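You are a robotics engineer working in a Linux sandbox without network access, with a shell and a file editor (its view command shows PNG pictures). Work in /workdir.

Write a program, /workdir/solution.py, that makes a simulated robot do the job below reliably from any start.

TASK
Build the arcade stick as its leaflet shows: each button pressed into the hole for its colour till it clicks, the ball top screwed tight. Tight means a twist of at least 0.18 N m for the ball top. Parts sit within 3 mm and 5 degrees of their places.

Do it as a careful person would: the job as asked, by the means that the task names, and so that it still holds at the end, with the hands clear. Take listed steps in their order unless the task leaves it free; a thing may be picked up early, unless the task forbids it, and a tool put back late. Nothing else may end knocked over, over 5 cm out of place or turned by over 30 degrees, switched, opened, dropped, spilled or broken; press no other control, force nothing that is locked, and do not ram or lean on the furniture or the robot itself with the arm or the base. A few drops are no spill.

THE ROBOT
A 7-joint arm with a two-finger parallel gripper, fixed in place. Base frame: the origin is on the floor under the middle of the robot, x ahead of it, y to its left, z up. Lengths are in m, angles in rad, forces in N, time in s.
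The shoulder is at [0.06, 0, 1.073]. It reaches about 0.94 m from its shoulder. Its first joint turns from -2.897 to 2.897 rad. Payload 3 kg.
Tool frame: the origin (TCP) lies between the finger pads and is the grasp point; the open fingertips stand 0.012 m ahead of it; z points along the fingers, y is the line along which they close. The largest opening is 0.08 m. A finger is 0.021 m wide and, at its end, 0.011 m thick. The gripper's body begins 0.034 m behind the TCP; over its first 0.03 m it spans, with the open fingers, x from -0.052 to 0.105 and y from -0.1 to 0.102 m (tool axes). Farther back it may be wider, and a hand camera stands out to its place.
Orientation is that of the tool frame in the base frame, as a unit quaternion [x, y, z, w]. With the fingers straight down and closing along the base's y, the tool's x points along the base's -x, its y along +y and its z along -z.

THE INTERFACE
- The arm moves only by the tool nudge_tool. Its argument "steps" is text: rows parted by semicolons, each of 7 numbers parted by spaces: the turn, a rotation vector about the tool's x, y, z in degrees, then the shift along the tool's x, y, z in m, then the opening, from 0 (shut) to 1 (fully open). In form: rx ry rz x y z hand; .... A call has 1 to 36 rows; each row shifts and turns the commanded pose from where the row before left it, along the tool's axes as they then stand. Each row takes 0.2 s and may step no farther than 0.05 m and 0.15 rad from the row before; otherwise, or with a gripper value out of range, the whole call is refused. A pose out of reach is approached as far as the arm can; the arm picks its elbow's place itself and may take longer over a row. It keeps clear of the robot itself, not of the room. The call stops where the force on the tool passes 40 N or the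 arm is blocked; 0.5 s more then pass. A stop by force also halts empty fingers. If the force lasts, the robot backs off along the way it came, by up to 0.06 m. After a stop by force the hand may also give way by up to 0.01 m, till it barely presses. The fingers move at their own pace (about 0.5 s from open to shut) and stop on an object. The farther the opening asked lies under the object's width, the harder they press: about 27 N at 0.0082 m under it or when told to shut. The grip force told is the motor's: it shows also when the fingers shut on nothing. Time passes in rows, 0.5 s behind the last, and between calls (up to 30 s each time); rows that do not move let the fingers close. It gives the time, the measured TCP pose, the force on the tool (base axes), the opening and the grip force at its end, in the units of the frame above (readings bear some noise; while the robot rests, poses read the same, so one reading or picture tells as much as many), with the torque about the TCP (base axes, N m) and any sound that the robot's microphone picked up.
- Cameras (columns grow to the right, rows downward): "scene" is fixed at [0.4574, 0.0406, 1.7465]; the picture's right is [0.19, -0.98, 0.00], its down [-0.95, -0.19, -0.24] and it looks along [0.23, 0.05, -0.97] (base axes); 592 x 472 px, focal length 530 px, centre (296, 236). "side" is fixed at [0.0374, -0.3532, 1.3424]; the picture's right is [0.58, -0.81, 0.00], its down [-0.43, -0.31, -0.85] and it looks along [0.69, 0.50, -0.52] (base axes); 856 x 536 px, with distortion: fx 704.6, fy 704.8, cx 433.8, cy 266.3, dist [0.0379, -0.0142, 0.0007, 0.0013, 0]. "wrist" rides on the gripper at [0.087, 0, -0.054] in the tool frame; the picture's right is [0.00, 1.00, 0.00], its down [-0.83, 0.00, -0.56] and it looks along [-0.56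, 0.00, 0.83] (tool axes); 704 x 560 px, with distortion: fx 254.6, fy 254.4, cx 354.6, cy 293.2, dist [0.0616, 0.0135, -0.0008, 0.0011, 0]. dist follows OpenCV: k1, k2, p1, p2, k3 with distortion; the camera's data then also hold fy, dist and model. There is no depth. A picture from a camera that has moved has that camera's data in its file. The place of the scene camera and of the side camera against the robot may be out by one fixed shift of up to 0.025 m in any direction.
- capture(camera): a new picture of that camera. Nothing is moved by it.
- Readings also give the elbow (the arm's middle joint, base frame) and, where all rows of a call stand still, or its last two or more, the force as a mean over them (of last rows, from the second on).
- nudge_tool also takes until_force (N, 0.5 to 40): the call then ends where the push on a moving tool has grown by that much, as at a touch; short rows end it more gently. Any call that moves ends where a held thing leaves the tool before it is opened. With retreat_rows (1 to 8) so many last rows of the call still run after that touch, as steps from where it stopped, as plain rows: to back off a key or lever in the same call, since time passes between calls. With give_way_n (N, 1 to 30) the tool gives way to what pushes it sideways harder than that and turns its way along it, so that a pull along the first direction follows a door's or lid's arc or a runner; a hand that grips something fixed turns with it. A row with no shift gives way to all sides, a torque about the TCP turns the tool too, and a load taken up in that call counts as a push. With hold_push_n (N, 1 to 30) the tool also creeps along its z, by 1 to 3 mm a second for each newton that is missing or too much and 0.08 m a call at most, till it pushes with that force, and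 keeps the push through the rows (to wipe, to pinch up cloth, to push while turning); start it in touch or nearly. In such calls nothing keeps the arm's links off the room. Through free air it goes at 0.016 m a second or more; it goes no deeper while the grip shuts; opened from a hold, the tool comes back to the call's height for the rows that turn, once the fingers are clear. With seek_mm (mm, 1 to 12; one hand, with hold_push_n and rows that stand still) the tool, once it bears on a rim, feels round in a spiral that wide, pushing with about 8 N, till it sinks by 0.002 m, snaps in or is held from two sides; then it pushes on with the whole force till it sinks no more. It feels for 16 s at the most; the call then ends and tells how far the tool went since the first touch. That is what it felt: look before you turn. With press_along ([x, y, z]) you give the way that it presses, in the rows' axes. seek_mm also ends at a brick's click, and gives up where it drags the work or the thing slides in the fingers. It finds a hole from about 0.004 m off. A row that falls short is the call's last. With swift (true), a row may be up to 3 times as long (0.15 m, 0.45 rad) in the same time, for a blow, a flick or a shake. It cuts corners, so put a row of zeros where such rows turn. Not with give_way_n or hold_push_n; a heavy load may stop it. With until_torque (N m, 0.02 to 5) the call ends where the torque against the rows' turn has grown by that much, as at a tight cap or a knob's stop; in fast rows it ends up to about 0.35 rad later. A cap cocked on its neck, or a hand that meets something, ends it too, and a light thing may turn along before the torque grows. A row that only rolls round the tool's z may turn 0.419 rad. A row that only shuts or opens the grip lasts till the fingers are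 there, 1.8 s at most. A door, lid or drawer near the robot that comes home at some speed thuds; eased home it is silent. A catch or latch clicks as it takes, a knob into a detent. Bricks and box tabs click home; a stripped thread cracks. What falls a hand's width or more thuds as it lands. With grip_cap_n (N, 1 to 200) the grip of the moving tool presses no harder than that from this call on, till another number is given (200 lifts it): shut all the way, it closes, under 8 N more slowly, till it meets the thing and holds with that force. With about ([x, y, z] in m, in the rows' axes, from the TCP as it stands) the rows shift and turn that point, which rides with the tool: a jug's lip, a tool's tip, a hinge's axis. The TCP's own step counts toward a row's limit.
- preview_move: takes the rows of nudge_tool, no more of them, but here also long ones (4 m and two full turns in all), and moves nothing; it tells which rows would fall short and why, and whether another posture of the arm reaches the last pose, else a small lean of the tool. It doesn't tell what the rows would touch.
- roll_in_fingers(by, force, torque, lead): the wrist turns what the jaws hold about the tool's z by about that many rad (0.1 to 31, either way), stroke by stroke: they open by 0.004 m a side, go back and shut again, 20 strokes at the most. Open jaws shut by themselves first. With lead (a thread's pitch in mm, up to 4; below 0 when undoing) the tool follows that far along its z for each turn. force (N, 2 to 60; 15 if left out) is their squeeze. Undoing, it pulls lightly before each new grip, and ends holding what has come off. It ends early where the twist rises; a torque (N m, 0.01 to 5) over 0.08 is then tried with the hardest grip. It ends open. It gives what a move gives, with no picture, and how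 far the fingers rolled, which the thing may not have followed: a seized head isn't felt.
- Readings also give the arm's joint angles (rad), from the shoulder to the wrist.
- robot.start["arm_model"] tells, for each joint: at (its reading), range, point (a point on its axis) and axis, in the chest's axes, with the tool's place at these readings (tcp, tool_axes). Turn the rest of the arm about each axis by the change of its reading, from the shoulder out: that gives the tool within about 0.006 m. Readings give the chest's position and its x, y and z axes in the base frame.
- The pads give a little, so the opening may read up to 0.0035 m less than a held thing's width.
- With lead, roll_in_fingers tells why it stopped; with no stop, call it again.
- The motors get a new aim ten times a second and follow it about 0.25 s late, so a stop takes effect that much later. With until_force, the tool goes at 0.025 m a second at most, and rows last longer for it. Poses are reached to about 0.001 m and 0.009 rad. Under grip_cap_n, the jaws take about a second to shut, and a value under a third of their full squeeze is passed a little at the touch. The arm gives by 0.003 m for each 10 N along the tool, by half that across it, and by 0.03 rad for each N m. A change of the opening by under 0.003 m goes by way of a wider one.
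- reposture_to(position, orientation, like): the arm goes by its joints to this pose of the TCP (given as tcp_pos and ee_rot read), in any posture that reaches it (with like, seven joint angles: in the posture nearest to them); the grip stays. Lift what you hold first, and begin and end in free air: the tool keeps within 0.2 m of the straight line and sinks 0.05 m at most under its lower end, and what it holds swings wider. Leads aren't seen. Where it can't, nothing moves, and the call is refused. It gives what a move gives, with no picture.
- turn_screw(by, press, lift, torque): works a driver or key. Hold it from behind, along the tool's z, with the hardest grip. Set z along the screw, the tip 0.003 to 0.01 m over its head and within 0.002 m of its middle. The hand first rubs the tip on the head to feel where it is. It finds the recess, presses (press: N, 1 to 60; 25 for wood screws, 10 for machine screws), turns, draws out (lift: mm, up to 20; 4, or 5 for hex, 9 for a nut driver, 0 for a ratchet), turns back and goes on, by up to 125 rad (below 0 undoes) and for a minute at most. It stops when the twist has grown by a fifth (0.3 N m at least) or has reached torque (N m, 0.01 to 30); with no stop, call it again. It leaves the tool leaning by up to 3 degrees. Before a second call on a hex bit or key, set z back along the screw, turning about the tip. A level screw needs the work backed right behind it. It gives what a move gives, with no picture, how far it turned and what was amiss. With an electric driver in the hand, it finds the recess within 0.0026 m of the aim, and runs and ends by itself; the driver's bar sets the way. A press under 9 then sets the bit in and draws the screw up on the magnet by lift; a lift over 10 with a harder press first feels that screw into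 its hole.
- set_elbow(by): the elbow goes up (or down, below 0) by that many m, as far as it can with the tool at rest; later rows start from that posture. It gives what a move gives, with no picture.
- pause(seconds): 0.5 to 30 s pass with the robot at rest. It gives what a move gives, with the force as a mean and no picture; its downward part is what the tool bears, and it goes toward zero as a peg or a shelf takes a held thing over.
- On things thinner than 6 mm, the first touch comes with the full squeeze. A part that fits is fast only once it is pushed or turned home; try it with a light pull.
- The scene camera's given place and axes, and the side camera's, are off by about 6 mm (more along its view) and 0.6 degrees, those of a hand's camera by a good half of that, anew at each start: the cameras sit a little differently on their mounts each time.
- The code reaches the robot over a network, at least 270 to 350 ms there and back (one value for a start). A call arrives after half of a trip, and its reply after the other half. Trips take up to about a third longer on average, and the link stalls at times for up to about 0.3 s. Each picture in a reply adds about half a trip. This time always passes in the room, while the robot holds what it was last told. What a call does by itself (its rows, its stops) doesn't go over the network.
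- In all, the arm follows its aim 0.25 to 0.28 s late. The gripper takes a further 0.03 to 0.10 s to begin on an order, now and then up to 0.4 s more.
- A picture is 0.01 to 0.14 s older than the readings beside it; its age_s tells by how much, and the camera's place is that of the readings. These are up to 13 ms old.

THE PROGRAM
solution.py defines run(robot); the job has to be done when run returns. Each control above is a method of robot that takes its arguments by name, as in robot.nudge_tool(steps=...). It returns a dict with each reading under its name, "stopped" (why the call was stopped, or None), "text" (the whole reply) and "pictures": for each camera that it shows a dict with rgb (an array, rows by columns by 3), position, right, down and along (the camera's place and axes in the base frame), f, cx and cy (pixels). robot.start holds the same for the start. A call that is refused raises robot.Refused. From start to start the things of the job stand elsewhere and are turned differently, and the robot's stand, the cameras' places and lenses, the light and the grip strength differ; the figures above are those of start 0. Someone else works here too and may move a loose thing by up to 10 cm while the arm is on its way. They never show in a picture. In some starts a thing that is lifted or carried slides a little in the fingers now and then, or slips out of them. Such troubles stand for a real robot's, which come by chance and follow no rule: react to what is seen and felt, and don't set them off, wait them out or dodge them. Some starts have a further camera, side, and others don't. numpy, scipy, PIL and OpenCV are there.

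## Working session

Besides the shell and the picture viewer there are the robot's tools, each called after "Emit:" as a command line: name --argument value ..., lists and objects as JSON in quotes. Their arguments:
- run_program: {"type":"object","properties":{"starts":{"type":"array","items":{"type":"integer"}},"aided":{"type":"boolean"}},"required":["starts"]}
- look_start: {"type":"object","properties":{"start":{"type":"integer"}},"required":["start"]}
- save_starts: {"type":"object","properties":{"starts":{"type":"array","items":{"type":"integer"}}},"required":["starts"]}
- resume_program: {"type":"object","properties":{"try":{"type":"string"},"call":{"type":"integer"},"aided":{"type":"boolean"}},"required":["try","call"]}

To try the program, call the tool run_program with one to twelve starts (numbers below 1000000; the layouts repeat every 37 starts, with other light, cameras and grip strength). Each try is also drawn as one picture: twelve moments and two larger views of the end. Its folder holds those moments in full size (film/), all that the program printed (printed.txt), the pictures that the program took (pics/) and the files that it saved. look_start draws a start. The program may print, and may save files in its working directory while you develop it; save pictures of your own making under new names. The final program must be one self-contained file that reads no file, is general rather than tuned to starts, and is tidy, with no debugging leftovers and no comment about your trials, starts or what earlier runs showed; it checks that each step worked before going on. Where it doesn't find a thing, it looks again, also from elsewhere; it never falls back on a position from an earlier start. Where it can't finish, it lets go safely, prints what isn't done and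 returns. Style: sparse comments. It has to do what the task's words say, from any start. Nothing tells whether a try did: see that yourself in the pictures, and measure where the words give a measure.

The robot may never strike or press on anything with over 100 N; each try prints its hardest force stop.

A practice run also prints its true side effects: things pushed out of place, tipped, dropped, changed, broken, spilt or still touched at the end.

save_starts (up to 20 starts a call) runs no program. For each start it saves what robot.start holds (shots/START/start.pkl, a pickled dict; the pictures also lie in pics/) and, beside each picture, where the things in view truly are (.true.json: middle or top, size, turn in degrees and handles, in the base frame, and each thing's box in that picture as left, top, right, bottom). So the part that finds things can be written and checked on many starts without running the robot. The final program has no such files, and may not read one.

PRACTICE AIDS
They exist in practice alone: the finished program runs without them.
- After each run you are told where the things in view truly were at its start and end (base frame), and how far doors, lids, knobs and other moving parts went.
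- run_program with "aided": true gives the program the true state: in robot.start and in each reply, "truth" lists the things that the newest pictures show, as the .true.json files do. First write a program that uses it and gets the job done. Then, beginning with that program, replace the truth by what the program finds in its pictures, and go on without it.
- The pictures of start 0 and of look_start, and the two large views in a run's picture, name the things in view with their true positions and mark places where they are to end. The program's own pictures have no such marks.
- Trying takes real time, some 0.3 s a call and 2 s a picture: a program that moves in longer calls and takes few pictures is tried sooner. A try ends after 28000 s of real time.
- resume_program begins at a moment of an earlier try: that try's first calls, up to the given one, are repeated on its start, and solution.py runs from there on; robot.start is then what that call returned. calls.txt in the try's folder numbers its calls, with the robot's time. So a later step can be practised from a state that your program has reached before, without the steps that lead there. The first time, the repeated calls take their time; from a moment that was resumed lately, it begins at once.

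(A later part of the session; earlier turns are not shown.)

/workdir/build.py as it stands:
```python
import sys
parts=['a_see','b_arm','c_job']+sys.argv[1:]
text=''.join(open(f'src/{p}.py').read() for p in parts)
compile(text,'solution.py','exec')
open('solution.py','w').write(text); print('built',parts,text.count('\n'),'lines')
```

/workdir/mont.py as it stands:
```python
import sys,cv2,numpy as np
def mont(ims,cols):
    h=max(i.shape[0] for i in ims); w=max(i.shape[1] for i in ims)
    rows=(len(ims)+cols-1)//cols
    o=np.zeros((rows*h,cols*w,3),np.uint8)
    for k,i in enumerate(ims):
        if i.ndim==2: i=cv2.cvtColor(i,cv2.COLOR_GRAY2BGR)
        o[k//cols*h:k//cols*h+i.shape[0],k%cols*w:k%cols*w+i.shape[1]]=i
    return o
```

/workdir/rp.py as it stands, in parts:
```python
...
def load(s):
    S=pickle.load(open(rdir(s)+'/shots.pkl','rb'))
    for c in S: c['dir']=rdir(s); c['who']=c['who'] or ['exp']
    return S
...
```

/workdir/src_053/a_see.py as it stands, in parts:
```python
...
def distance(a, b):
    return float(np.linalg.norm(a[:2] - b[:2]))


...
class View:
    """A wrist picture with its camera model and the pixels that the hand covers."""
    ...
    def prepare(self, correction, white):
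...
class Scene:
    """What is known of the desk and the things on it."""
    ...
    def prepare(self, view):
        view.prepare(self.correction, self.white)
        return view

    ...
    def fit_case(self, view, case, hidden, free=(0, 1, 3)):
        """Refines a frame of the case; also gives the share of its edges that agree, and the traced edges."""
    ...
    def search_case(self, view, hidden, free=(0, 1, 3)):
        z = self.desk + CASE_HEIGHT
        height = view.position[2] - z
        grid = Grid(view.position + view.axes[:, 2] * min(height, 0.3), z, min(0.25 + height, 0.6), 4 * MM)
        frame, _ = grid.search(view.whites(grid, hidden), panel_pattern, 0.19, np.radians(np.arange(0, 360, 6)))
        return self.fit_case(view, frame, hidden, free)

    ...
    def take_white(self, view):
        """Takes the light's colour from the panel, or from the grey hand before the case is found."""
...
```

Emit:
resume_program --try "054_start2027" --call 201 --aided true

```text
start 2027: the program ran to its end; ended at 1237 s after 150 calls; force stops 1, the hardest at 40 N; side effects: as button1 is still touched; picture: runs/057_start2027/film.png
truly, at the start (base frame, m): arcade stick case middle [0.463, 0.11, 0.786], turned -90.0 degrees; shaft sleeve middle [0.698, 0.386, 0.754], turned 46.0 degrees; dust washer middle [0.618, 0.335, 0.763], turned -90.0 degrees; arcade button middle [0.325, 0.195, 0.753], turned 30.0 degrees; arcade button middle [0.397, 0.347, 0.753], turned -90.0 degrees; arcade button middle [0.685, 0.225, 0.753], turned -148.0 degrees; arcade button middle [0.462, 0.448, 0.753], turned -69.0 degrees; arcade button middle [0.363, 0.412, 0.753], turned 145.0 degrees; arcade button middle [0.525, 0.433, 0.753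], turned -47.0 degrees; arcade button middle [0.393, 0.296, 0.753], turned 83.0 degrees; arcade button middle [0.451, 0.295, 0.753], turned -109.0 degrees; small start button middle [0.615, 0.102, 0.753], turned -49.0 degrees; ball top middle [0.585, 0.472, 0.756], turned 92.0 degrees; peg stand middle [0.618, 0.34, 0.753], turned -90.0 degrees
truly, at the end (base frame, m): arcade stick case middle [0.463, 0.112, 0.786], turned -90.0 degrees; shaft sleeve middle [0.698, 0.386, 0.754], turned 46.0 degrees; dust washer middle [0.618, 0.335, 0.763], turned -90.0 degrees; arcade button middle [0.443, 0.047, 0.789], turned 33.0 degrees; arcade button middle [0.437, 0.009, 0.801], turned -77.0 degrees; arcade button middle [0.482, 0.04, 0.789], turned -88.0 degrees; arcade button middle [0.444, 0.083, 0.789], turned -66.0 degrees; arcade button middle [0.43, 0.117, 0.789], turned 144.0 degrees; arcade button middle [0.476, 0.004, 0.789], turned -49.0 degrees; arcade button middle [0.469, 0.11, 0.789], turned 77.0 degrees; arcade button middle [0.483, 0.076, 0.789], turned -95.0 degrees; small start button middle [0.529, 0.143, 0.789], turned -49.0 degrees; ball top middle [0.585, 0.472, 0.756], turned 92.0 degrees; thumb nut middle [0.375, -0.13, 0.762], turned -90.0 degrees; memory stick middle [0.498, -0.131, 0.769], turned -90.0 degrees; thumb nut middle [0.375, -0.166, 0.762], turned -90.0 degrees
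.6    | seek z812.7 w31.6  [-0.0004, -0.0006, -0.001] 
7 [ -2.   0. -14.] 5 [0.7 2.5] | feel z821.5 w31.6    | seek z813.8 w31.6  [-0.0005, -0.0027, -0.0074] 
8 [ -2.  -0. -15.] 5 [-3.  -0.9] | feel z817.7 w31.6    | seek z813.7 w31.6  [-0.001, 0.001, 0.0002] 
9 [ -1.   1. -14.] 9 [ 1.4 -1.9] | feel z819.8 w31.6    | seek z813.4 w31.6  [-0.0032, 0.0005, -0.0056] 
10 [ -2.   0. -14.] 10 [ 2.4 -2.5] | feel z820.6 w31.6    | seek z820.3 w31.6  [0.0027, -0.0006, 0.0008] 
11 [ -1.  -0. -14.] 10 [2.5 0.9] | feel z818.9 w31.6    | seek z813.6 w31.6  [-0.003, -0.0012, -0.0051] 
12 [ -1.   0. -15.] 11 [-0.8 -1.9] | feel z820.0 w31.6    | seek z813.7 w31.6  [-0.0008, 0.0016, -0.0058] 
13 [ -2.   0. -14.] 11 [-1.1 -2. ] | feel z819.8 w31.6    | seek z812.8 w31.6  [-0.0013, 0.0, -0.0056] 
14 [ -2.   0. -14.] 11 [-1.9  1.1] | feel z818.6 w31.6    | seek z813.8 w31.6  [-0.0012, -0.0001, 0.0] 
15 [ -0.   0. -14.] 17 [-3.  -1.7] | feel z815.4 w31.6    | seek z814.2 w31.3 F40 [-0.0003, -0.0007, 0.0006] 
16 [  3.   1. -12.] 45 [-1.9  1.8] | feel z818.0 w31.3    | seek z813.4 w31.3  [-0.0011, -0.0039, -0.0041] 
17 [  3.   1. -12.] 43 [-2.8 -0.9] | feel z813.3 w31.3    | seek z813.4 w31.3  [-0.0002, -0.0006, 0.0001] 
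18 [  3.   1. -12.] 42 [-2.8  1.5] | feel z817.4 w31.3    | seek z813.3 w31.3  [-0.0001, -0.0039, -0.0042] 
19 [  3.   1. -12.] 42 [ 1.8 -1.1] | feel z813.2 w31.3    | seek z813.5 w31.2  [-0.0037, 0.0007, 0.0004] 
20 [  3.   1. -13.] 41 [-1.7  1.4] | feel z818.4 w31.2    | seek z813.3 w31.2  [-0.0011, -0.0037, -0.0043] 
21 [  3.   1. -12.] 40 [-0.9  2.1] | feel z819.0 w31.2    | seek z813.3 w31.2  [-0.0001, -0.0032, -0.0055] 
22 [  3.   1. -12.] 41 [-1.3 -2.2] | feel z813.3 w31.2    | seek z814.0 w31.2  [-0.0027, 0.0009, 0.0007] 
23 [  3.   1. -12.] 41 [-2.5  0.8] | feel z818.3 w31.2    | seek z813.3 w31.2  [-0.0004, -0.0035, -0.0036] 
24 [  3.   1. -12.] 41 [2.  1.9] | feel z818.8 w31.2    | seek z813.8 w31.2  [-0.0014, -0.0032, -0.0051] 
25 [  3.   1. -12.] 42 [-1.7  2.6] | feel z818.9 w31.2    | seek z813.6 w31.2  [0.0003, -0.0035, -0.0053] 
26 [  4.   1. -13.] 42 [-3.2 -0.4] | feel z813.8 w31.2    | seek z812.9 w31.3  [0.0002, -0.0014, -0.0005] 
27 [  3.   1. -12.] 41 [-2.3 -0.9] | feel z813.6 w31.3    | seek z813.5 w31.3  [-0.0016, -0.0013, 0.0001] 
28 [  3.   1. -12.] 42 [3.  0.5] | feel z815.3 w31.3    | seek z813.0 w31.3  [-0.0031, -0.002, -0.0021] 
29 [  3.   1. -12.] 42 [-2.7 -0.8] | feel z814.4 w31.3    | seek z813.1 w31.3  [0.0023, -0.0017, -0.0003]
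```

```bash
cd /workdir && python build.py && cmp solution.py clean_v2.py && cmp solution.py runs/054_start2000/solution.py && echo same
```

```text
built ['a_see', 'b_arm', 'c_job'] 1904 lines
same
```

Emit:
run_program --starts '[2001,2004,2007,2010,2013,2016,2019,2022,2025,2028,2031,2034]'

```text
start 2001: the program ran to its end; ended at 1252 s after 300 calls; force stops 0; side effects: none; picture: runs/058_start2001/film.png
truly, at the start (base frame, m): arcade stick case middle [0.486, 0.129, 0.786], turned -89.0 degrees; shaft sleeve middle [0.672, 0.204, 0.754], turned 65.0 degrees; dust washer middle [0.668, 0.385, 0.763], turned -90.0 degrees; arcade button middle [0.765, 0.319, 0.753], turned 10.0 degrees; arcade button middle [0.505, 0.374, 0.753], turned -103.0 degrees; arcade button middle [0.641, 0.254, 0.753], turned -108.0 degrees; arcade button middle [0.444, 0.477, 0.753], turned 87.0 degrees; arcade button middle [0.764, 0.422, 0.753], turned -14.0 degrees; arcade button middle [0.417, 0.348, 0.753], turned 4.0 degrees; arcade button middle [0.414, 0.411, 0.753], turned -153.0 degrees; arcade button middle [0.533, 0.493, 0.753], turned -11.0 degrees; small start button middle [0.519, 0.317, 0.753], turned -143.0 degrees; ball top middle [0.71, 0.536, 0.756], turned 62.0 degrees; peg stand middle [0.668, 0.39, 0.753], turned -90.0 degrees; thumb nut middle [0.425, -0.08, 0.762], turned -90.0 degrees; memory stick middle [0.548, -0.081, 0.769], turned -90.0 degrees
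truly, at the end (base frame, m): arcade stick case middle [0.457, 0.137, 0.786], turned -88.0 degrees; shaft sleeve middle [0.446, 0.222, 0.808], turned 65.0 degrees; dust washer middle [0.447, 0.222, 0.795], turned -90.0 degrees; arcade button middle [0.44, 0.072, 0.789], turned -10.0 degrees; arcade button middle [0.478, 0.102, 0.789], turned 152.0 degrees; arcade button middle [0.479, 0.066, 0.789], turned -130.0 degrees; arcade button middle [0.439, 0.108, 0.789], turned 91.0 degrees; arcade button middle [0.424, 0.141, 0.789], turned -13.0 degrees; arcade button middle [0.474, 0.03, 0.789], turned 4.0 degrees; arcade button middle [0.463, 0.135, 0.789], turned -153.0 degrees; arcade button middle [0.435, 0.036, 0.789], turned -5.0 degrees; small start button middle [0.522, 0.171, 0.789], turned -143.0 degrees; ball top middle [0.446, 0.222, 0.838], turned -139.0 degrees; peg stand middle [0.668, 0.39, 0.753], turned -90.0 degrees; thumb nut middle [0.425, -0.08, 0.762], turned -90.0 degrees; memory stick middle [0.548, -0.081, 0.769], turned -90.0 degrees
The arcade stick is built.

start 2004: the program ran to its end; ended at 1219 s after 297 calls; force stops 2, the hardest at 40 N; side effects: none; picture: runs/058_start2004/film.png
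truly, at the start (base frame, m): arcade stick case middle [0.391, 0.271, 0.786], turned -89.0 degrees; shaft sleeve middle [0.43, 0.547, 0.754], turned -110.0 degrees; dust washer middle [0.541, 0.497, 0.763], turned -90.0 degrees; arcade button middle [0.32, 0.478, 0.753], turned 65.0 degrees; arcade button middle [0.393, 0.673, 0.753], turned -56.0 degrees; arcade button middle [0.628, 0.444, 0.753], turned -134.0 degrees; arcade button middle [0.455, 0.615, 0.753], turned 71.0 degrees; arcade button middle [0.369, 0.583, 0.753], turned 70.0 degrees; arcade button middle [0.653, 0.609, 0.753], turned -13.0 degrees; arcade button middle [0.428, 0.49, 0.753], turned -91.0 degrees; arcade button middle [0.59, 0.241, 0.753], turned -18.0 degrees; small start button middle [0.655, 0.314, 0.753], turned -160.0 degrees; ball top middle [0.568, 0.645, 0.756], turned -73.0 degrees; memory stick middle [0.448, 0.019, 0.769], turned -90.0 degrees; thumb nut middle [0.325, 0.02, 0.762], turned -90.0 degrees; memory stick middle [0.448, -0.031, 0.769], turned -90.0 degrees
truly, at the end (base frame, m): arcade stick case middle [0.391, 0.272, 0.786], turned -89.0 degrees; shaft sleeve middle [0.381, 0.356, 0.808], turned -116.0 degrees; dust washer middle [0.381, 0.356, 0.795], turned -89.0 degrees; arcade button middle [0.373, 0.207, 0.789], turned -62.0 degrees; arcade button middle [0.368, 0.171, 0.789], turned -26.0 degrees; arcade button middle [0.412, 0.2, 0.789], turned -104.0 degrees; arcade button middle [0.407, 0.164, 0.789], turned 60.0 degrees; arcade button middle [0.358, 0.276, 0.789], turned 8.0 degrees; arcade button middle [0.372, 0.243, 0.789], turned -73.0 degrees; arcade button middle [0.397, 0.27, 0.789], turned -103.0 degrees; arcade button middle [0.412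, 0.236, 0.789], turned 6.0 degrees; small start button middle [0.456, 0.305, 0.789], turned -162.0 degrees; ball top middle [0.381, 0.356, 0.838], turned 63.0 degrees; peg stand middle [0.541, 0.502, 0.753], turned -90.0 degrees; thumb nut middle [0.325, 0.02, 0.762], turned -90.0 degrees; memory stick middle [0.448, 0.019, 0.769], turned -90.0 degrees
The arcade stick is built.

start 2007: the program ran to its end; ended at 1118 s after 269 calls; force stops 3, the hardest at 40 N; side effects: none; picture: runs/058_start2007/film.png
truly, at the start (base frame, m): arcade stick case middle [0.429, 0.206, 0.786], turned -88.0 degrees; shaft sleeve middle [0.675, 0.454, 0.754], turned 1.0 degrees; dust washer middle [0.609, 0.44, 0.763], turned -92.0 degrees; arcade button middle [0.395, 0.605, 0.753], turned -138.0 degrees; arcade button middle [0.433, 0.483, 0.753], turned 141.0 degrees; arcade button middle [0.701, 0.403, 0.753], turned 153.0 degrees; arcade button middle [0.345, 0.45, 0.753], turned -51.0 degrees; arcade button middle [0.404, 0.546, 0.753], turned -82.0 degrees; arcade button middle [0.54, 0.425, 0.753], turned -84.0 degrees; arcade button middle [0.599, 0.604, 0.753], turned -64.0 degrees; arcade button middle [0.524, 0.511, 0.753], turned 163.0 degrees; small start button middle [0.373, 0.395, 0.753], turned -7.0 degrees; ball top middle [0.605, 0.24, 0.756], turned -138.0 degrees; memory stick middle [0.498, -0.031, 0.769], turned -90.0 degrees; peg stand middle [0.609, 0.445, 0.753], turned -92.0 degrees; thumb nut middle [0.375, -0.03, 0.762], turned -90.0 degrees
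truly, at the end (base frame, m): arcade stick case middle [0.428, 0.207, 0.786], turned -89.0 degrees; shaft sleeve middle [0.419, 0.292, 0.808], turned -2.0 degrees; dust washer middle [0.419, 0.292, 0.795], turned -92.0 degrees; arcade button middle [0.434, 0.205, 0.789], turned -138.0 degrees; arcade button middle [0.449, 0.172, 0.789], turned 66.0 degrees; arcade button middle [0.45, 0.136, 0.789], turned 100.0 degrees; arcade button middle [0.41, 0.178, 0.789], turned -53.0 degrees; arcade button middle [0.395, 0.211, 0.789], turned -125.0 degrees; arcade button middle [0.445, 0.1, 0.789], turned -170.0 degrees; arcade button middle [0.411, 0.142, 0.789], turned -32.0 degrees; arcade button middle [0.406, 0.106, 0.789], turned 168.0 degrees; small start button middle [0.494, 0.24, 0.789], turned -7.0 degrees; ball top middle [0.418, 0.291, 0.838], turned -36.0 degrees; peg stand middle [0.609, 0.445, 0.753], turned -92.0 degrees; thumb nut middle [0.375, -0.03, 0.762], turned -90.0 degrees; memory stick middle [0.498, -0.031, 0.769], turned -90.0 degrees
The arcade stick is built.

start 2010: the program ran to its end; ended at 1107 s after 271 calls; force stops 0; side effects: none; picture: runs/058_start2010/film.png
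truly, at the start (base frame, m): arcade stick case middle [0.353, 0.386, 0.786], turned -42.0 degrees; shaft sleeve middle [0.178, 0.66, 0.754], turned -77.0 degrees; dust washer middle [0.253, 0.716, 0.763], turned -45.0 degrees; arcade button middle [0.084, 0.621, 0.753], turned 134.0 degrees; arcade button middle [0.158, 0.464, 0.753], turned 134.0 degrees; arcade button middle [0.158, 0.551, 0.753], turned 177.0 degrees; arcade button middle [0.0, 0.619, 0.753], turned 55.0 degrees; arcade button middle [0.071, 0.493, 0.753], turned -67.0 degrees; arcade button middle [0.492, 0.499, 0.753], turned -165.0 degrees; arcade button middle [0.025, 0.557, 0.753], turned 147.0 degrees; arcade button middle [0.134, 0.797, 0.753], turned 136.0 degrees; small start button middle [0.126, 0.402, 0.753], turned -173.0 degrees; ball top middle [0.107, 0.703, 0.756], turned -170.0 degrees; thumb nut middle [0.428, 0.173, 0.762], turned -45.0 degrees
truly, at the end (base frame, m): arcade stick case middle [0.353, 0.386, 0.786], turned -42.0 degrees; shaft sleeve middle [0.285, 0.437, 0.808], turned -75.0 degrees; dust washer middle [0.285, 0.436, 0.795], turned -45.0 degrees; arcade button middle [0.358, 0.389, 0.789], turned 134.0 degrees; arcade button middle [0.393, 0.377, 0.789], turned 134.0 degrees; arcade button middle [0.419, 0.353, 0.789], turned 177.0 degrees; arcade button middle [0.361, 0.353, 0.789], turned 10.0 degrees; arcade button middle [0.327, 0.365, 0.789], turned -66.0 degrees; arcade button middle [0.442, 0.324, 0.789], turned 135.0 degrees; arcade button middle [0.388, 0.329, 0.789], turned 147.0 degrees; arcade button middle [0.411, 0.3, 0.789], turned 180.0 degrees; small start button middle [0.373, 0.456, 0.789], turned -172.0 degrees; ball top middle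 [0.284, 0.437, 0.838], turned -152.0 degrees; memory stick middle [0.516, 0.259, 0.769], turned -45.0 degrees; peg stand middle [0.249, 0.72, 0.753], turned -45.0 degrees; thumb nut middle [0.428, 0.173, 0.762], turned -45.0 degrees
The arcade stick is built.

start 2013: the program ran to its end; ended at 1646 s after 395 calls; force stops 1, the hardest at 40 N; side effects: none; picture: runs/058_start2013/film.png
truly, at the start (base frame, m): arcade stick case middle [0.442, 0.122, 0.786], turned -92.0 degrees; shaft sleeve middle [0.455, 0.335, 0.754], turned -176.0 degrees; dust washer middle [0.575, 0.401, 0.763], turned -96.0 degrees; arcade button middle [0.311, 0.437, 0.753], turned 175.0 degrees; arcade button middle [0.273, 0.55, 0.753], turned -175.0 degrees; arcade button middle [0.609, 0.269, 0.753], turned 92.0 degrees; arcade button middle [0.478, 0.428, 0.753], turned 56.0 degrees; arcade button middle [0.443, 0.492, 0.753], turned -1.0 degrees; arcade button middle [0.298, 0.362, 0.753], turned 123.0 degrees; arcade button middle [0.364, 0.469, 0.753], turned -178.0 degrees; arcade button middle [0.36, 0.344, 0.753], turned 35.0 degrees; small start button middle [0.416, 0.308, 0.753], turned 14.0 degrees; ball top middle [0.479, 0.489, 0.756], turned -10.0 degrees
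truly, at the end (base frame, m): arcade stick case middle [0.441, 0.122, 0.786], turned -91.0 degrees; shaft sleeve middle [0.436, 0.207, 0.808], turned -176.0 degrees; dust washer middle [0.436, 0.208, 0.795], turned -96.0 degrees; arcade button middle [0.447, 0.12, 0.789], turned 175.0 degrees; arcade button middle [0.414, 0.022, 0.789], turned 133.0 degrees; arcade button middle [0.46, 0.05, 0.789], turned 139.0 degrees; arcade button middle [0.422, 0.094, 0.789], turned 54.0 degrees; arcade button middle [0.409, 0.128, 0.789], turned 0.0 degrees; arcade button middle [0.453, 0.014, 0.789], turned 19.0 degrees; arcade button middle [0.421, 0.058, 0.789], turned -165.0 degrees; arcade button middle [0.461, 0.086, 0.789], turned 35.0 degrees; small start button middle [0.508, 0.152, 0.789], turned 14.0 degrees; ball top middle [0.436, 0.207, 0.838], turned -78.0 degrees; peg stand middle [0.576, 0.406, 0.753], turned -96.0 degrees; memory stick middle [0.448, -0.081, 0.769], turned -90.0 degrees; leaflet middle [0.768, 0.259, 0.873], turned -87.0 degrees
The arcade stick is built.

start 2016: the program ran to its end; ended at 1293 s after 322 calls; force stops 1, the hardest at 40 N; side effects: none; picture: runs/058_start2016/film.png
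truly, at the start (base frame, m): arcade stick case middle [0.397, 0.365, 0.786], turned -35.0 degrees; shaft sleeve middle [0.536, 0.514, 0.754], turned -112.0 degrees; dust washer middle [0.3, 0.703, 0.763], turned -47.0 degrees; arcade button middle [0.107, 0.663, 0.753], turned -163.0 degrees; arcade button middle [0.27, 0.554, 0.753], turned -14.0 degrees; arcade button middle [0.261, 0.638, 0.753], turned -176.0 degrees; arcade button middle [0.151, 0.595, 0.753], turned -154.0 degrees; arcade button middle [0.202, 0.669, 0.753], turned 4.0 degrees; arcade button middle [0.171, 0.731, 0.753], turned -109.0 degrees; arcade button middle [0.08, 0.555, 0.753], turned 144.0 degrees; arcade button middle [0.189, 0.514, 0.753], turned -176.0 degrees; small start button middle [0.283, 0.823, 0.753], turned 86.0 degrees; ball top middle [0.455, 0.617, 0.756], turned 151.0 degrees; thumb nut middle [0.499, 0.173, 0.762], turned -45.0 degrees; thumb nut middle [0.524, 0.148, 0.762], turned -45.0 degrees; thumb nut middle [0.549, 0.122, 0.762], turned -45.0 degrees
truly, at the end (base frame, m): arcade stick case middle [0.396, 0.365, 0.786], turned -35.0 degrees; shaft sleeve middle [0.322, 0.408, 0.808], turned -111.0 degrees; dust washer middle [0.322, 0.408, 0.795], turned -69.0 degrees; arcade button middle [0.438, 0.313, 0.789], turned 157.0 degrees; arcade button middle [0.437, 0.361, 0.789], turned 31.0 degrees; arcade button middle [0.466, 0.341, 0.789], turned 148.0 degrees; arcade button middle [0.492, 0.315, 0.789], turned -145.0 degrees; arcade button middle [0.373, 0.341, 0.789], turned -88.0 degrees; arcade button middle [0.408, 0.334, 0.789], turned -137.0 degrees; arcade button middle [0.401, 0.369, 0.789], turned 143.0 degrees; arcade button middle [0.464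, 0.287, 0.789], turned -177.0 degrees; small start button middle [0.408, 0.438, 0.789], turned -110.0 degrees; ball top middle [0.322, 0.408, 0.838], turned -112.0 degrees; thumb nut middle [0.499, 0.173, 0.762], turned -45.0 degrees; memory stick middle [0.586, 0.259, 0.769], turned -45.0 degrees; peg stand middle [0.297, 0.707, 0.753], turned -47.0 degrees
The arcade stick is built.

start 2019: the program ran to its end; ended at 1572 s after 390 calls; force stops 2, the hardest at 50 N; side effects: none; picture: runs/058_start2019/film.png
truly, at the start (base frame, m): arcade stick case middle [0.337, 0.375, 0.786], turned -44.0 degrees; shaft sleeve middle [0.463, 0.453, 0.754], turned 133.0 degrees; dust washer middle [0.263, 0.661, 0.763], turned -45.0 degrees; arcade button middle [0.419, 0.655, 0.753], turned 121.0 degrees; arcade button middle [0.149, 0.599, 0.753], turned -85.0 degrees; arcade button middle [0.061, 0.559, 0.753], turned -106.0 degrees; arcade button middle [0.051, 0.668, 0.753], turned -121.0 degrees; arcade button middle [0.104, 0.46, 0.753], turned -84.0 degrees; arcade button middle [0.013, 0.602, 0.753], turned -163.0 degrees; arcade button middle [0.209, 0.623, 0.753], turned 50.0 degrees; arcade button middle [0.175, 0.508, 0.753], turned -156.0 degrees; small start button middle [0.472, 0.517, 0.753], turned 178.0 degrees; ball top middle [0.132, 0.682, 0.756], turned 49.0 degrees; memory stick middle [0.516, 0.259, 0.769], turned -45.0 degrees; thumb nut middle [0.428, 0.173, 0.762], turned -45.0 degrees; memory stick middle [0.551, 0.224, 0.769], turned -45.0 degrees
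truly, at the end (base frame, m): arcade stick case middle [0.329, 0.369, 0.786], turned -42.0 degrees; shaft sleeve middle [0.26, 0.42, 0.808], turned 134.0 degrees; dust washer middle [0.261, 0.42, 0.795], turned -45.0 degrees; arcade button middle [0.335, 0.372, 0.789], turned 123.0 degrees; arcade button middle [0.387, 0.283, 0.789], turned -80.0 degrees; arcade button middle [0.303, 0.348, 0.789], turned -161.0 degrees; arcade button middle [0.338, 0.336, 0.789], turned -165.0 degrees; arcade button middle [0.396, 0.336, 0.789], turned -67.0 degrees; arcade button middle [0.418, 0.308, 0.789], turned -162.0 degrees; arcade button middle [0.364, 0.312, 0.789], turned 49.0 degrees; arcade button middle [0.369, 0.36, 0.789], turned -131.0 degrees; small start button middle [0.349, 0.439, 0.789], turned -179.0 degrees; ball top middle [0.26, 0.42, 0.838], turned 110.0 degrees; peg stand middle [0.26, 0.664, 0.753], turned -45.0 degrees; thumb nut middle [0.428, 0.173, 0.762], turned -45.0 degrees; memory stick middle [0.516, 0.259, 0.769], turned -45.0 degrees
The arcade stick is built.

start 2022: the program ran to its end; ended at 1481 s after 370 calls; force stops 5, the hardest at 42 N; side effects: none; picture: runs/058_start2022/film.png
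truly, at the start (base frame, m): arcade stick case middle [0.433, 0.092, 0.786], turned -97.0 degrees; shaft sleeve middle [0.35, 0.294, 0.754], turned -159.0 degrees; dust washer middle [0.615, 0.359, 0.763], turned -90.0 degrees; arcade button middle [0.535, 0.495, 0.753], turned -145.0 degrees; arcade button middle [0.356, 0.437, 0.753], turned -16.0 degrees; arcade button middle [0.451, 0.473, 0.753], turned -37.0 degrees; arcade button middle [0.376, 0.496, 0.753], turned -23.0 degrees; arcade button middle [0.501, 0.308, 0.753], turned -156.0 degrees; arcade button middle [0.477, 0.367, 0.753], turned -93.0 degrees; arcade button middle [0.325, 0.372, 0.753], turned -29.0 degrees; arcade button middle [0.628, 0.12, 0.753], turned -176.0 degrees; small start button middle [0.428, 0.352, 0.753], turned 4.0 degrees; ball top middle [0.685, 0.456, 0.756], turned -55.0 degrees; memory stick middle [0.498, -0.131, 0.769], turned -90.0 degrees; memory stick middle [0.498, -0.181, 0.769], turned -90.0 degrees; graphics card middle [0.621, -0.229, 0.805], turned -90.0 degrees
truly, at the end (base frame, m): arcade stick case middle [0.433, 0.092, 0.786], turned -97.0 degrees; shaft sleeve middle [0.435, 0.178, 0.808], turned -150.0 degrees; dust washer middle [0.434, 0.178, 0.795], turned -91.0 degrees; arcade button middle [0.406, 0.031, 0.789], turned 162.0 degrees; arcade button middle [0.448, 0.055, 0.789], turned -131.0 degrees; arcade button middle [0.401, 0.101, 0.789], turned -122.0 degrees; arcade button middle [0.41, 0.066, 0.789], turned -64.0 degrees; arcade button middle [0.444, 0.019, 0.789], turned 162.0 degrees; arcade button middle [0.433, -0.016, 0.789], turned -93.0 degrees; arcade button middle [0.438, 0.09, 0.789], turned -29.0 degrees; arcade button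 middle [0.395, -0.004, 0.789], turned -158.0 degrees; small start button middle [0.502, 0.116, 0.789], turned 4.0 degrees; ball top middle [0.435, 0.178, 0.838], turned -59.0 degrees; peg stand middle [0.615, 0.364, 0.753], turned -90.0 degrees; memory stick middle [0.498, -0.131, 0.769], turned -90.0 degrees; thumb nut middle [0.375, -0.13, 0.762], turned -90.0 degrees
The arcade stick is built.

start 2025: the program ran to its end; ended at 1237 s after 305 calls; force stops 2, the hardest at 40 N; side effects: none; picture: runs/058_start2025/film.png
truly, at the start (base frame, m): arcade stick case middle [0.116, -0.432, 0.786], turned 172.0 degrees; shaft sleeve middle [0.295, -0.489, 0.754], turned -82.0 degrees; dust washer middle [0.403, -0.564, 0.763], turned -177.0 degrees; arcade button middle [0.419, -0.37, 0.753], turned -114.0 degrees; arcade button middle [0.349, -0.315, 0.753], turned -173.0 degrees; arcade button middle [0.391, -0.643, 0.753], turned 136.0 degrees; arcade button middle [0.548, -0.288, 0.753], turned -171.0 degrees; arcade button middle [0.529, -0.656, 0.753], turned -159.0 degrees; arcade button middle [0.183, -0.619, 0.753], turned -145.0 degrees; arcade button middle [0.42, -0.3, 0.753], turned 13.0 degrees; arcade button middle [0.54, -0.414, 0.753], turned -9.0 degrees; small start button middle [0.399, -0.486, 0.753], turned 128.0 degrees; ball top middle [0.552, -0.521, 0.756], turned 6.0 degrees
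truly, at the end (base frame, m): arcade stick case middle [0.116, -0.429, 0.786], turned 173.0 degrees; shaft sleeve middle [0.201, -0.433, 0.808], turned -82.0 degrees; dust washer middle [0.201, -0.433, 0.795], turned -176.0 degrees; arcade button middle [0.113, -0.435, 0.789], turned -113.0 degrees; arcade button middle [0.078, -0.445, 0.789], turned -142.0 degrees; arcade button middle [0.042, -0.44, 0.789], turned 32.0 degrees; arcade button middle [0.09, -0.407, 0.789], turned 144.0 degrees; arcade button middle [0.125, -0.397, 0.789], turned -135.0 degrees; arcade button middle [0.007, -0.429, 0.789], turned 153.0 degrees; arcade button middle [0.054, -0.402, 0.789], turned -92.0 degrees; arcade button middle [0.019, -0.392, 0.789], turned -62.0 degrees; small start button middle [0.139, -0.499, 0.789], turned 128.0 degrees; ball top middle [0.201, -0.432, 0.838], turned 97.0 degrees; peg stand middle [0.408, -0.563, 0.753], turned -177.0 degrees; memory stick middle [-0.081, -0.448, 0.769], turned -180.0 degrees; thumb nut middle [-0.08, -0.325, 0.762], turned 180.0 degrees
The arcade stick is built.

start 2028: the program ran to its end; ended at 1197 s after 306 calls; force stops 0; side effects: none; picture: runs/058_start2028/film.png
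truly, at the start (base frame, m): arcade stick case middle [0.494, 0.223, 0.786], turned 167.0 degrees; shaft sleeve middle [0.689, 0.474, 0.754], turned 90.0 degrees; dust washer middle [0.612, 0.509, 0.763], turned -86.0 degrees; arcade button middle [0.392, 0.633, 0.753], turned -131.0 degrees; arcade button middle [0.414, 0.43, 0.753], turned 54.0 degrees; arcade button middle [0.566, 0.658, 0.753], turned 159.0 degrees; arcade button middle [0.346, 0.56, 0.753], turned 164.0 degrees; arcade button middle [0.478, 0.621, 0.753], turned 89.0 degrees; arcade button middle [0.5, 0.423, 0.753], turned 169.0 degrees; arcade button middle [0.33, 0.456, 0.753], turned -95.0 degrees; arcade button middle [0.708, 0.368, 0.753], turned -60.0 degrees; small start button middle [0.396, 0.491, 0.753], turned 46.0 degrees; ball top middle [0.329, 0.631, 0.756], turned -42.0 degrees; peg stand middle [0.612, 0.514, 0.753], turned -86.0 degrees
truly, at the end (base frame, m): arcade stick case middle [0.493, 0.223, 0.786], turned 167.0 degrees; shaft sleeve middle [0.578, 0.212, 0.808], turned 92.0 degrees; dust washer middle [0.577, 0.212, 0.795], turned -86.0 degrees; arcade button middle [0.435, 0.256, 0.789], turned -131.0 degrees; arcade button middle [0.454, 0.211, 0.789], turned 57.0 degrees; arcade button middle [0.505, 0.254, 0.789], turned 130.0 degrees; arcade button middle [0.47, 0.248, 0.789], turned 162.0 degrees; arcade button middle [0.419, 0.219, 0.789], turned 14.0 degrees; arcade button middle [0.385, 0.233, 0.789], turned 133.0 degrees; arcade button middle [0.49, 0.218, 0.789], turned -95.0 degrees; arcade button middle [0.401, 0.269, 0.789], turned -61.0 degrees; small start button middle [0.51, 0.152, 0.789], turned 46.0 degrees; ball top middle [0.578, 0.213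, 0.838], turned -18.0 degrees; glue stick middle [0.725, 0.065, 0.788], turned -90.0 degrees; memory stick middle [0.498, 0.019, 0.769], turned -90.0 degrees; memory stick middle [0.498, -0.031, 0.769], turned -90.0 degrees
The arcade stick is built.

start 2031: the program ran to its end; ended at 1117 s after 280 calls; force stops 1, the hardest at 40 N; side effects: none; picture: runs/058_start2031/film.png
truly, at the start (base frame, m): arcade stick case middle [0.413, 0.21, 0.786], turned -90.0 degrees; shaft sleeve middle [0.31, 0.468, 0.754], turned 125.0 degrees; dust washer middle [0.568, 0.435, 0.763], turned -90.0 degrees; arcade button middle [0.327, 0.533, 0.753], turned -53.0 degrees; arcade button middle [0.581, 0.255, 0.753], turned -90.0 degrees; arcade button middle [0.628, 0.586, 0.753], turned -62.0 degrees; arcade button middle [0.339, 0.6, 0.753], turned 36.0 degrees; arcade button middle [0.463, 0.398, 0.753], turned -18.0 degrees; arcade button middle [0.382, 0.438, 0.753], turned 104.0 degrees; arcade button middle [0.272, 0.261, 0.753], turned 62.0 degrees; arcade button middle [0.291, 0.4, 0.753], turned -11.0 degrees; small start button middle [0.438, 0.53, 0.753], turned -164.0 degrees; ball top middle [0.627, 0.387, 0.756], turned -13.0 degrees; peg stand middle [0.568, 0.44, 0.753], turned -90.0 degrees
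truly, at the end (base frame, m): arcade stick case middle [0.411, 0.21, 0.786], turned -89.0 degrees; shaft sleeve middle [0.402, 0.294, 0.808], turned 126.0 degrees; dust washer middle [0.402, 0.295, 0.795], turned -89.0 degrees; arcade button middle [0.393, 0.145, 0.789], turned -53.0 degrees; arcade button middle [0.432, 0.174, 0.789], turned -142.0 degrees; arcade button middle [0.378, 0.214, 0.789], turned -24.0 degrees; arcade button middle [0.392, 0.181, 0.789], turned -1.0 degrees; arcade button middle [0.432, 0.138, 0.789], turned -16.0 degrees; arcade button middle [0.427, 0.102, 0.789], turned 105.0 degrees; arcade button middle [0.417, 0.208, 0.789], turned 61.0 degrees; arcade button middle [0.387, 0.109, 0.789], turned -11.0 degrees; small start button middle [0.477, 0.243, 0.789], turned -165.0 degrees; ball top middle [0.402, 0.295, 0.838], turned 77.0 degrees; peg stand middle [0.568, 0.44, 0.753], turned -90.0 degrees; memory stick middle [0.448, -0.031, 0.769], turned -90.0 degrees; thumb nut middle [0.325, -0.03, 0.762], turned -90.0 degrees
The arcade stick is built.

start 2034: the program ran to its end; ended at 1389 s after 339 calls; force stops 3, the hardest at 40 N; side effects: none; picture: runs/058_start2034/film.png
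truly, at the start (base frame, m): arcade stick case middle [0.471, -0.123, 0.786], turned -135.0 degrees; shaft sleeve middle [0.587, -0.263, 0.754], turned -146.0 degrees; dust washer middle [0.749, -0.057, 0.763], turned -136.0 degrees; arcade button middle [0.831, -0.103, 0.753], turned 4.0 degrees; arcade button middle [0.565, 0.14, 0.753], turned -5.0 degrees; arcade button middle [0.624, 0.106, 0.753], turned -21.0 degrees; arcade button middle [0.709, 0.063, 0.753], turned 67.0 degrees; arcade button middle [0.679, 0.141, 0.753], turned -156.0 degrees; arcade button middle [0.652, 0.226, 0.753], turned 16.0 degrees; arcade button middle [0.506, 0.099, 0.753], turned -48.0 degrees; arcade button middle [0.795, 0.122, 0.753], turned -172.0 degrees; small start button middle [0.571, 0.067, 0.753], turned 148.0 degrees; ball top middle [0.646, -0.172, 0.756], turned 165.0 degrees; thumb nut middle [0.244, -0.216, 0.762], turned -135.0 degrees; memory stick middle [0.33, -0.304, 0.769], turned -135.0 degrees; thumb nut middle [0.218, -0.241, 0.762], turned -135.0 degrees
truly, at the end (base frame, m): arcade stick case middle [0.47, -0.122, 0.786], turned -135.0 degrees; shaft sleeve middle [0.525, -0.056, 0.808], turned -146.0 degrees; dust washer middle [0.525, -0.057, 0.795], turned -136.0 degrees; arcade button middle [0.412, -0.155, 0.789], turned 4.0 degrees; arcade button middle [0.46, -0.162, 0.789], turned -85.0 degrees; arcade button middle [0.434, -0.187, 0.789], turned -124.0 degrees; arcade button middle [0.405, -0.209, 0.789], turned 68.0 degrees; arcade button middle [0.45, -0.096, 0.789], turned -177.0 degrees; arcade button middle [0.437, -0.129, 0.789], turned 16.0 degrees; arcade button middle [0.473, -0.128, 0.789], turned -47.0 degrees; arcade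 button middle [0.382, -0.176, 0.789], turned 146.0 degrees; small start button middle [0.54, -0.146, 0.789], turned 148.0 degrees; ball top middle [0.524, -0.056, 0.838], turned -154.0 degrees; peg stand middle [0.753, -0.054, 0.753], turned -136.0 degrees; memory stick middle [0.33, -0.304, 0.769], turned -135.0 degrees; thumb nut middle [0.244, -0.216, 0.762], turned -135.0 degrees
The arcade stick is built.
```

```bash
cd /workdir && grep -n "class View" -A32 solution.py | head -60; cat rp.py | head -30
```

```text
208:class View:
209-    """A wrist picture with its camera model and the pixels that the hand covers."""
210-
211-    def __init__(self, picture, tool_position, tool_axes, gap):
212-        u, _, vt = np.linalg.svd(np.c_[picture["right"], picture["down"], picture["along"]])
213-        self.given = np.array(picture["position"], float), u @ vt
214-        self.focal = np.array([picture["f"], picture.get("fy", picture["f"])])
215-        self.middle = np.array([picture["cx"], picture["cy"]])
216-        self.dist = np.array(picture.get("dist", np.zeros(5)), float)
217-        self.tool_position, self.tool_axes, self.gap = tool_position, tool_axes, gap
218-        rgb = picture["rgb"].astype(np.float32)
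219-        self.whiteness = cv2.GaussianBlur(rgb.min(2), (0, 0), 0.5)
220-        self.rgb = cv2.GaussianBlur(rgb, (0, 0), 0.8)
221-
222-    def aim(self, correction):
223-        position, axes = self.given
224-        self.position = position + axes @ correction[:3] + SIGHT_OFFSET
225-        self.axes = axes @ Rotation.from_rotvec(correction[3:]).as_matrix()
226-
227-    def prepare(self, correction, white):
228-        self.aim(correction)
229-        balanced = self.rgb * (white.mean() / white).astype(np.float32)
230-        logs = np.log(balanced + 6)
231-        self.chroma = logs[..., [0, 2]] - logs[..., [1]]
232-        self.light = balanced.max(2)
233-        self.warmth = balanced[..., 0] - balanced[..., 2]
234-        self.neutral = np.linalg.norm(self.chroma, axis=2) < 0.13
235-        self.wood = np.linalg.norm(self.chroma - 1.25 * WOOD, axis=2) < 0.17
236-        self.level = np.percentile(self.light[self.wood], 70) if self.wood.mean() > 0.02 else np.median(self.light)
237-        self.wood &= self.light > 0.25 * self.level
238-        self.hand = self.cover(self.from_tool(finger_points(self.gap)), 3)
239-        self.hand[int(self.project(self.from_tool([0.022, 0, -0.034]))[1]):] = True
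240-        self.hidden, self.panel, self.panel_height, self.darkness = self.hand, self.hand, 0.0, 0.62 * self.level
"""replay helper: rp.load(start or dir) -> shots; rp.view(shot) -> (scene, view)"""
import sys,glob,pickle,os
from mont import *
ns={}
for p in ('a_see','b_arm'): exec(compile(open(f'/workdir/src/{p}.py').read(),p,'exec'),ns)
globals().update({k:v for k,v in ns.items() if not k.startswith('__')})
np.set_printoptions(suppress=True,precision=1,linewidth=200)
def rdir(s): return os.path.dirname(sorted(glob.glob(f'/workdir/runs/*_start{s}/shots.pkl'))[-1]) if str(s).isdigit() else s
def load(s):
    S=pickle.load(open(rdir(s)+'/shots.pkl','rb'))
    for c in S: c['dir']=rdir(s); c['who']=c['who'] or ['exp']
    return S
def rgb(c): return cv2.imdecode(c['pic']['rgb'],1)
def view(c,state=None,mp=True):
    sc=Scene()
    for k,v in (state or c['state']).items(): setattr(sc,k,v)
    if 'placed' in (state or c['state']): sc.done=len(sc.placed)
    if '013_start41' in c['dir'] and sc.case is not None: sc.case=sc.case+[0,0,.0014,0]; sc.desk=sc.case[2]-CASE_HEIGHT
    if mp and os.path.exists(c['dir']+'/map.pkl') and c['who'][0] not in ('find_case','calibrate','survey'):
        m=pickle.load(open(c['dir']+'/map.pkl','rb'))
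        for k in ('to_mat','to_tall','to_sheet','past_sheet_edge','off_desk','walls'): setattr(sc,k,m.get(k,-m['to_sheet']))
        sc.grid=Grid(m['corner']+.72,sc.desk,.72,4*MM)
    pic=dict(c['pic']); pic['rgb']=rgb(c)
    return sc,sc.prepare(View(pic,c['p'],c['R'],c['w']))
def held(c):
    if not c['held']: return None
    k,ce,ax=c['held']; return Part(k,c['p']+c['R']@ce,c['R']@ax)
def draw(im,v,pts,col=(0,255,0),s=1,off=(0,0)):
    h=cv2.convexHull(np.round(((v.project(pts)+.5-off)*s-.5)*8).astype(np.int32)); cv2.polylines(im,[h],True,col,1,cv2.LINE_AA,3)
if __name__=='__main__':
```

```bash
cd /workdir && cat > t20.py <<'E'
from rp import *
import json
d=sys.argv[1]
fs=sorted(glob.glob(d+'/pics/*wrist.png'))[1:]
L=[l.split() for l in open(d+'/calls.txt')]
caps=[(int(l[0]),float(l[1])) for l in L if l[3]=='capture']
M=np.array([[0,1,0],[-.83,0,-.56],[-.56,0,.83]]).T; u,_,vt=np.linalg.svd(M); M=u@vt
sc=Scene(); sc.desk=.74; last=None
for (c,t),f in zip(caps,fs):
    j=json.load(open(f[:-3]+'json')); j['rgb']=cv2.imread(f)[...,::-1]
    C=np.c_[j['right'],j['down'],j['along']]; R=C@M.T; p=np.array(j['position'])-R@[.087,0,-.054]
    v=View(j,p,R,.04); v=sc.prepare(v)
    if sc.case is None:
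        sc.take_white(v); v=sc.prepare(v); case,share,_=sc.search_case(v,v.hand)
        if share>.6: sc.case=case
        continue
    case,share,_=sc.fit_case(v,sc.case,v.hand)
    if share<.6 and distance(p,sc.case)<.15: case,share,_=sc.search_case(v,v.hand)
    if share>.6:
        sc.case=case
        print('%d(%.0fs):%.0f,%.0f,%.0f'%(c,t,case[0]*1e3,case[1]*1e3,np.degrees(case[3])),end='  ')
print(); p=0
for l in L: print('%s:%s%.0f'%(l[0],l[3][0],float(l[1])-p),end=' '); p=float(l[1])
print()
E
(python t20.py runs/058_start2001 > /tmp/a.txt 2>&1 &) ; python t20.py runs/058_start2019; sleep 2; echo; cat /tmp/a.txt
```

```text
4(8s):337,373,316  8(16s):339,374,316  19(47s):337,375,316  21(50s):338,374,316  23(53s):340,373,316  25(57s):338,373,316  75(264s):336,374,316  95(335s):338,375,316  102(364s):339,376,316  
1:n4 2:c0 3:n4 4:c0 5:n3 6:c0 7:n4 8:c0 9:n6 10:c0 11:n5 12:c0 13:n3 14:c0 15:n5 16:c0 17:n4 18:n6 19:c0 20:n3 21:c0 22:n3 23:c0 24:n3 25:c0 26:n15 27:c0 28:n8 29:c0 30:n9 31:c0 32:n6 33:c0 34:n7 35:c0 36:n8 37:c0 38:n12 39:n3 40:c0 41:n9 42:n1 43:n2 44:n3 45:c0 46:n8 47:c0 48:n6 49:n4 50:n2 51:n2 52:n2 53:n6 54:n2 55:n5 56:c0 57:n11 58:n3 59:c0 60:n8 61:n2 62:n2 63:n4 64:c0 65:n8 66:c0 67:n7 68:n18 69:n2 70:n2 71:n2 72:n6 73:n2 74:n5 75:c0 76:n11 77:n3 78:c0 79:n9 80:n2 81:n2 82:n4 83:c0 84:n8 85:c0 86:n4 87:c0 88:n7 89:n2 90:n2 91:n2 92:n6 93:n2 94:n5 95:c0 96:n11 97:n3 98:c0 99:n9 100:c0 101:n6 102:c0 103:n11 104:n3 105:c0 106:n9 107:n1 108:n2 109:n4 110:c0 111:n8 112:c0 113:n7 114:n2 115:n2 116:n2 117:n6 118:n2 119:n6 120:c0 121:n11 122:n3 123:c0 124:n8 125:n2 126:n2 127:n6 128:c0 129:n9 130:c0 131:n4 132:c0 133:n7 134:n11 135:n1 136:n2 137:n2 138:n6 139:n2 140:n6 141:c0 142:n12 143:n4 144:c0 145:n9 146:n2 147:n2 148:n4 149:c0 150:n8 151:c0 152:n6 153:n7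 154:n2 155:n2 156:n2 157:n6 158:n2 159:n6 160:c0 161:n11 162:n3 163:c0 164:n10 165:n2 166:n2 167:n6 168:c0 169:n9 170:c0 171:n6 172:n2 173:n2 174:n3 175:n6 176:n2 177:n4 178:s1 179:r2 180:n5 181:c0 182:n12 183:n3 184:c0 185:n11 186:n1 187:n2 188:n4 189:c0 190:n10 191:c0 192:n6 193:n4 194:n2 195:n2 196:c0 197:n5 198:c0 199:n5 200:n17 201:n2 202:n2 203:c0 204:n4 205:c0 206:n6 207:n18 208:n2 209:n2 210:n2 211:n2 212:n2 213:n2 214:c0 215:n5 216:r2 217:n3 218:c0 219:n6 220:c0 221:n8 222:c0 223:n8 224:c0 225:n8 226:c0 227:n8 228:c0 229:n10 230:n8 231:n1 232:n2 233:n6 234:n2 235:n8 236:c0 237:n13 238:n7 239:n2 240:n2 241:n2 242:c0 243:n11 244:n2 245:c0 246:n6 247:c0 248:n9 249:n3 250:c0 251:n10 252:n4 253:c0 254:n8 255:n2 256:n2 257:n6 258:c0 259:n14 260:n7 261:n3 262:n2 263:n2 264:c0 265:n5 266:c0 267:n4 268:c0 269:n10 270:n4 271:c0 272:n12 273:n2 274:c0 275:n11 276:n2 277:c0 278:n10 279:n4 280:c0 281:n8 282:n1 283:n2 284:n9 285:c0 286:n14 287:n6 288:n4 289:n2 290:n2 291:c0 292:n6 293:c0 294:n5 295:c0 296:n11 297:n3 298:c0 299:n8 300:n2 301:n2 302:n5 303:c0 304:n9 305:c0 306:n5 307:n1 308:n2 309:n2 310:n6 311:n2 312:n6 313:c0 314:n10 315:n3 316:c0 317:n8 318:n2 319:n2 320:n5 321:c0 322:n8 323:c0 324:n6 325:n18 326:n2 327:n2 328:n2 329:n6 330:n2 331:n5 332:c0 333:n11 334:n4 335:c0 336:n9 337:n1 338:n2 339:n4 340:c0 341:n4 342:c0 343:n7 344:n7 345:n2 346:n2 347:n8 348:c0 349:n6 350:c0 351:n12 352:n3 353:c0 354:n9 355:n2 356:n2 357:n4 358:c0 359:n6 360:c0 361:n10 362:n2 363:n2 364:n2 365:n3 366:c0 367:n5 368:c0 369:n11 370:n4 371:c0 372:n8 373:n2 374:n2 375:n4 376:c0 377:n5 378:c0 379:n7 380:n7 381:c0 382:n4 383:n1 384:n1 385:r61 386:r34 387:n1 388:n3 389:n3 390:c0 

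19(45s):488,124,271  21(48s):489,128,271  23(51s):489,132,271  27(73s):487,133,271  39(118s):484,130,271  
1:n4 2:c0 3:n4 4:c0 5:n3 6:c0 7:n3 8:c0 9:n6 10:c0 11:n5 12:c0 13:n3 14:c0 15:n5 16:c0 17:n3 18:n6 19:c0 20:n3 21:c0 22:n3 23:c0 24:n3 25:c0 26:n18 27:c0 28:n7 29:c0 30:n8 31:c0 32:n7 33:c0 34:n8 35:c0 36:n7 37:c0 38:n7 39:c0 40:n11 41:n3 42:c0 43:n8 44:c0 45:n7 46:c0 47:n10 48:n3 49:c0 50:n8 51:n1 52:n2 53:n3 54:c0 55:n9 56:c0 57:n7 58:n19 59:n1 60:n2 61:n3 62:n6 63:n2 64:n5 65:c0 66:n12 67:n3 68:c0 69:n8 70:c0 71:n6 72:c0 73:n11 74:n3 75:c0 76:n9 77:n1 78:n2 79:n4 80:c0 81:n8 82:c0 83:n6 84:n6 85:n2 86:n2 87:n2 88:n6 89:n1 90:n5 91:c0 92:n12 93:n3 94:c0 95:n9 96:n2 97:n2 98:n5 99:c0 100:n9 101:c0 102:n8 103:n1 104:n2 105:n2 106:n5 107:n2 108:n5 109:c0 110:n10 111:n4 112:c0 113:n9 114:n1 115:n2 116:n4 117:c0 118:n8 119:c0 120:n6 121:n20 122:n1 123:n2 124:n3 125:n5 126:n1 127:n5 128:c0 129:n11 130:n3 131:c0 132:n8 133:n1 134:n2 135:n4 136:c0 137:n8 138:c0 139:n9 140:n18 141:n2 142:n2 143:n3 144:n6 145:n1 146:n6 147:c0 148:n12 149:n3 150:c0 151:n8 152:n1 153:n2 154:n5 155:c0 156:n9 157:c0 158:n7 159:n2 160:n2 161:n3 162:n6 163:n1 164:n6 165:c0 166:n12 167:n3 168:c0 169:n9 170:n2 171:n2 172:n5 173:c0 174:n9 175:c0 176:n6 177:n18 178:n2 179:n2 180:n2 181:n6 182:n2 183:n6 184:c0 185:n11 186:n3 187:c0 188:n8 189:n1 190:n2 191:n5 192:c0 193:n9 194:c0 195:n6 196:n1 197:n2 198:n2 199:n6 200:n2 201:n6 202:c0 203:n12 204:n3 205:c0 206:n9 207:n2 208:n2 209:n5 210:c0 211:n9 212:c0 213:n4 214:c0 215:n6 216:n19 217:n2 218:n2 219:n2 220:n6 221:n1 222:n5 223:c0 224:n11 225:n3 226:c0 227:n8 228:n1 229:n2 230:n3 231:c0 232:n5 233:c0 234:n10 235:n3 236:n2 237:n2 238:n3 239:c0 240:n6 241:c0 242:n11 243:n3 244:c0 245:n8 246:n2 247:n2 248:n4 249:c0 250:n7 251:c0 252:n7 253:n7 254:n2 255:n2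 256:n3 257:c0 258:n6 259:c0 260:n11 261:n4 262:c0 263:n8 264:n2 265:n2 266:n8 267:c0 268:n15 269:n6 270:n4 271:n1 272:n2 273:c0 274:n8 275:s1 276:r2 277:n5 278:c0 279:n11 280:n4 281:c0 282:n8 283:n2 284:n2 285:n6 286:c0 287:n5 288:c0 289:n6 290:n6 291:c0 292:n4 293:n1 294:n1 295:r64 296:r37 297:n2 298:n3 299:n3 300:c0 
```

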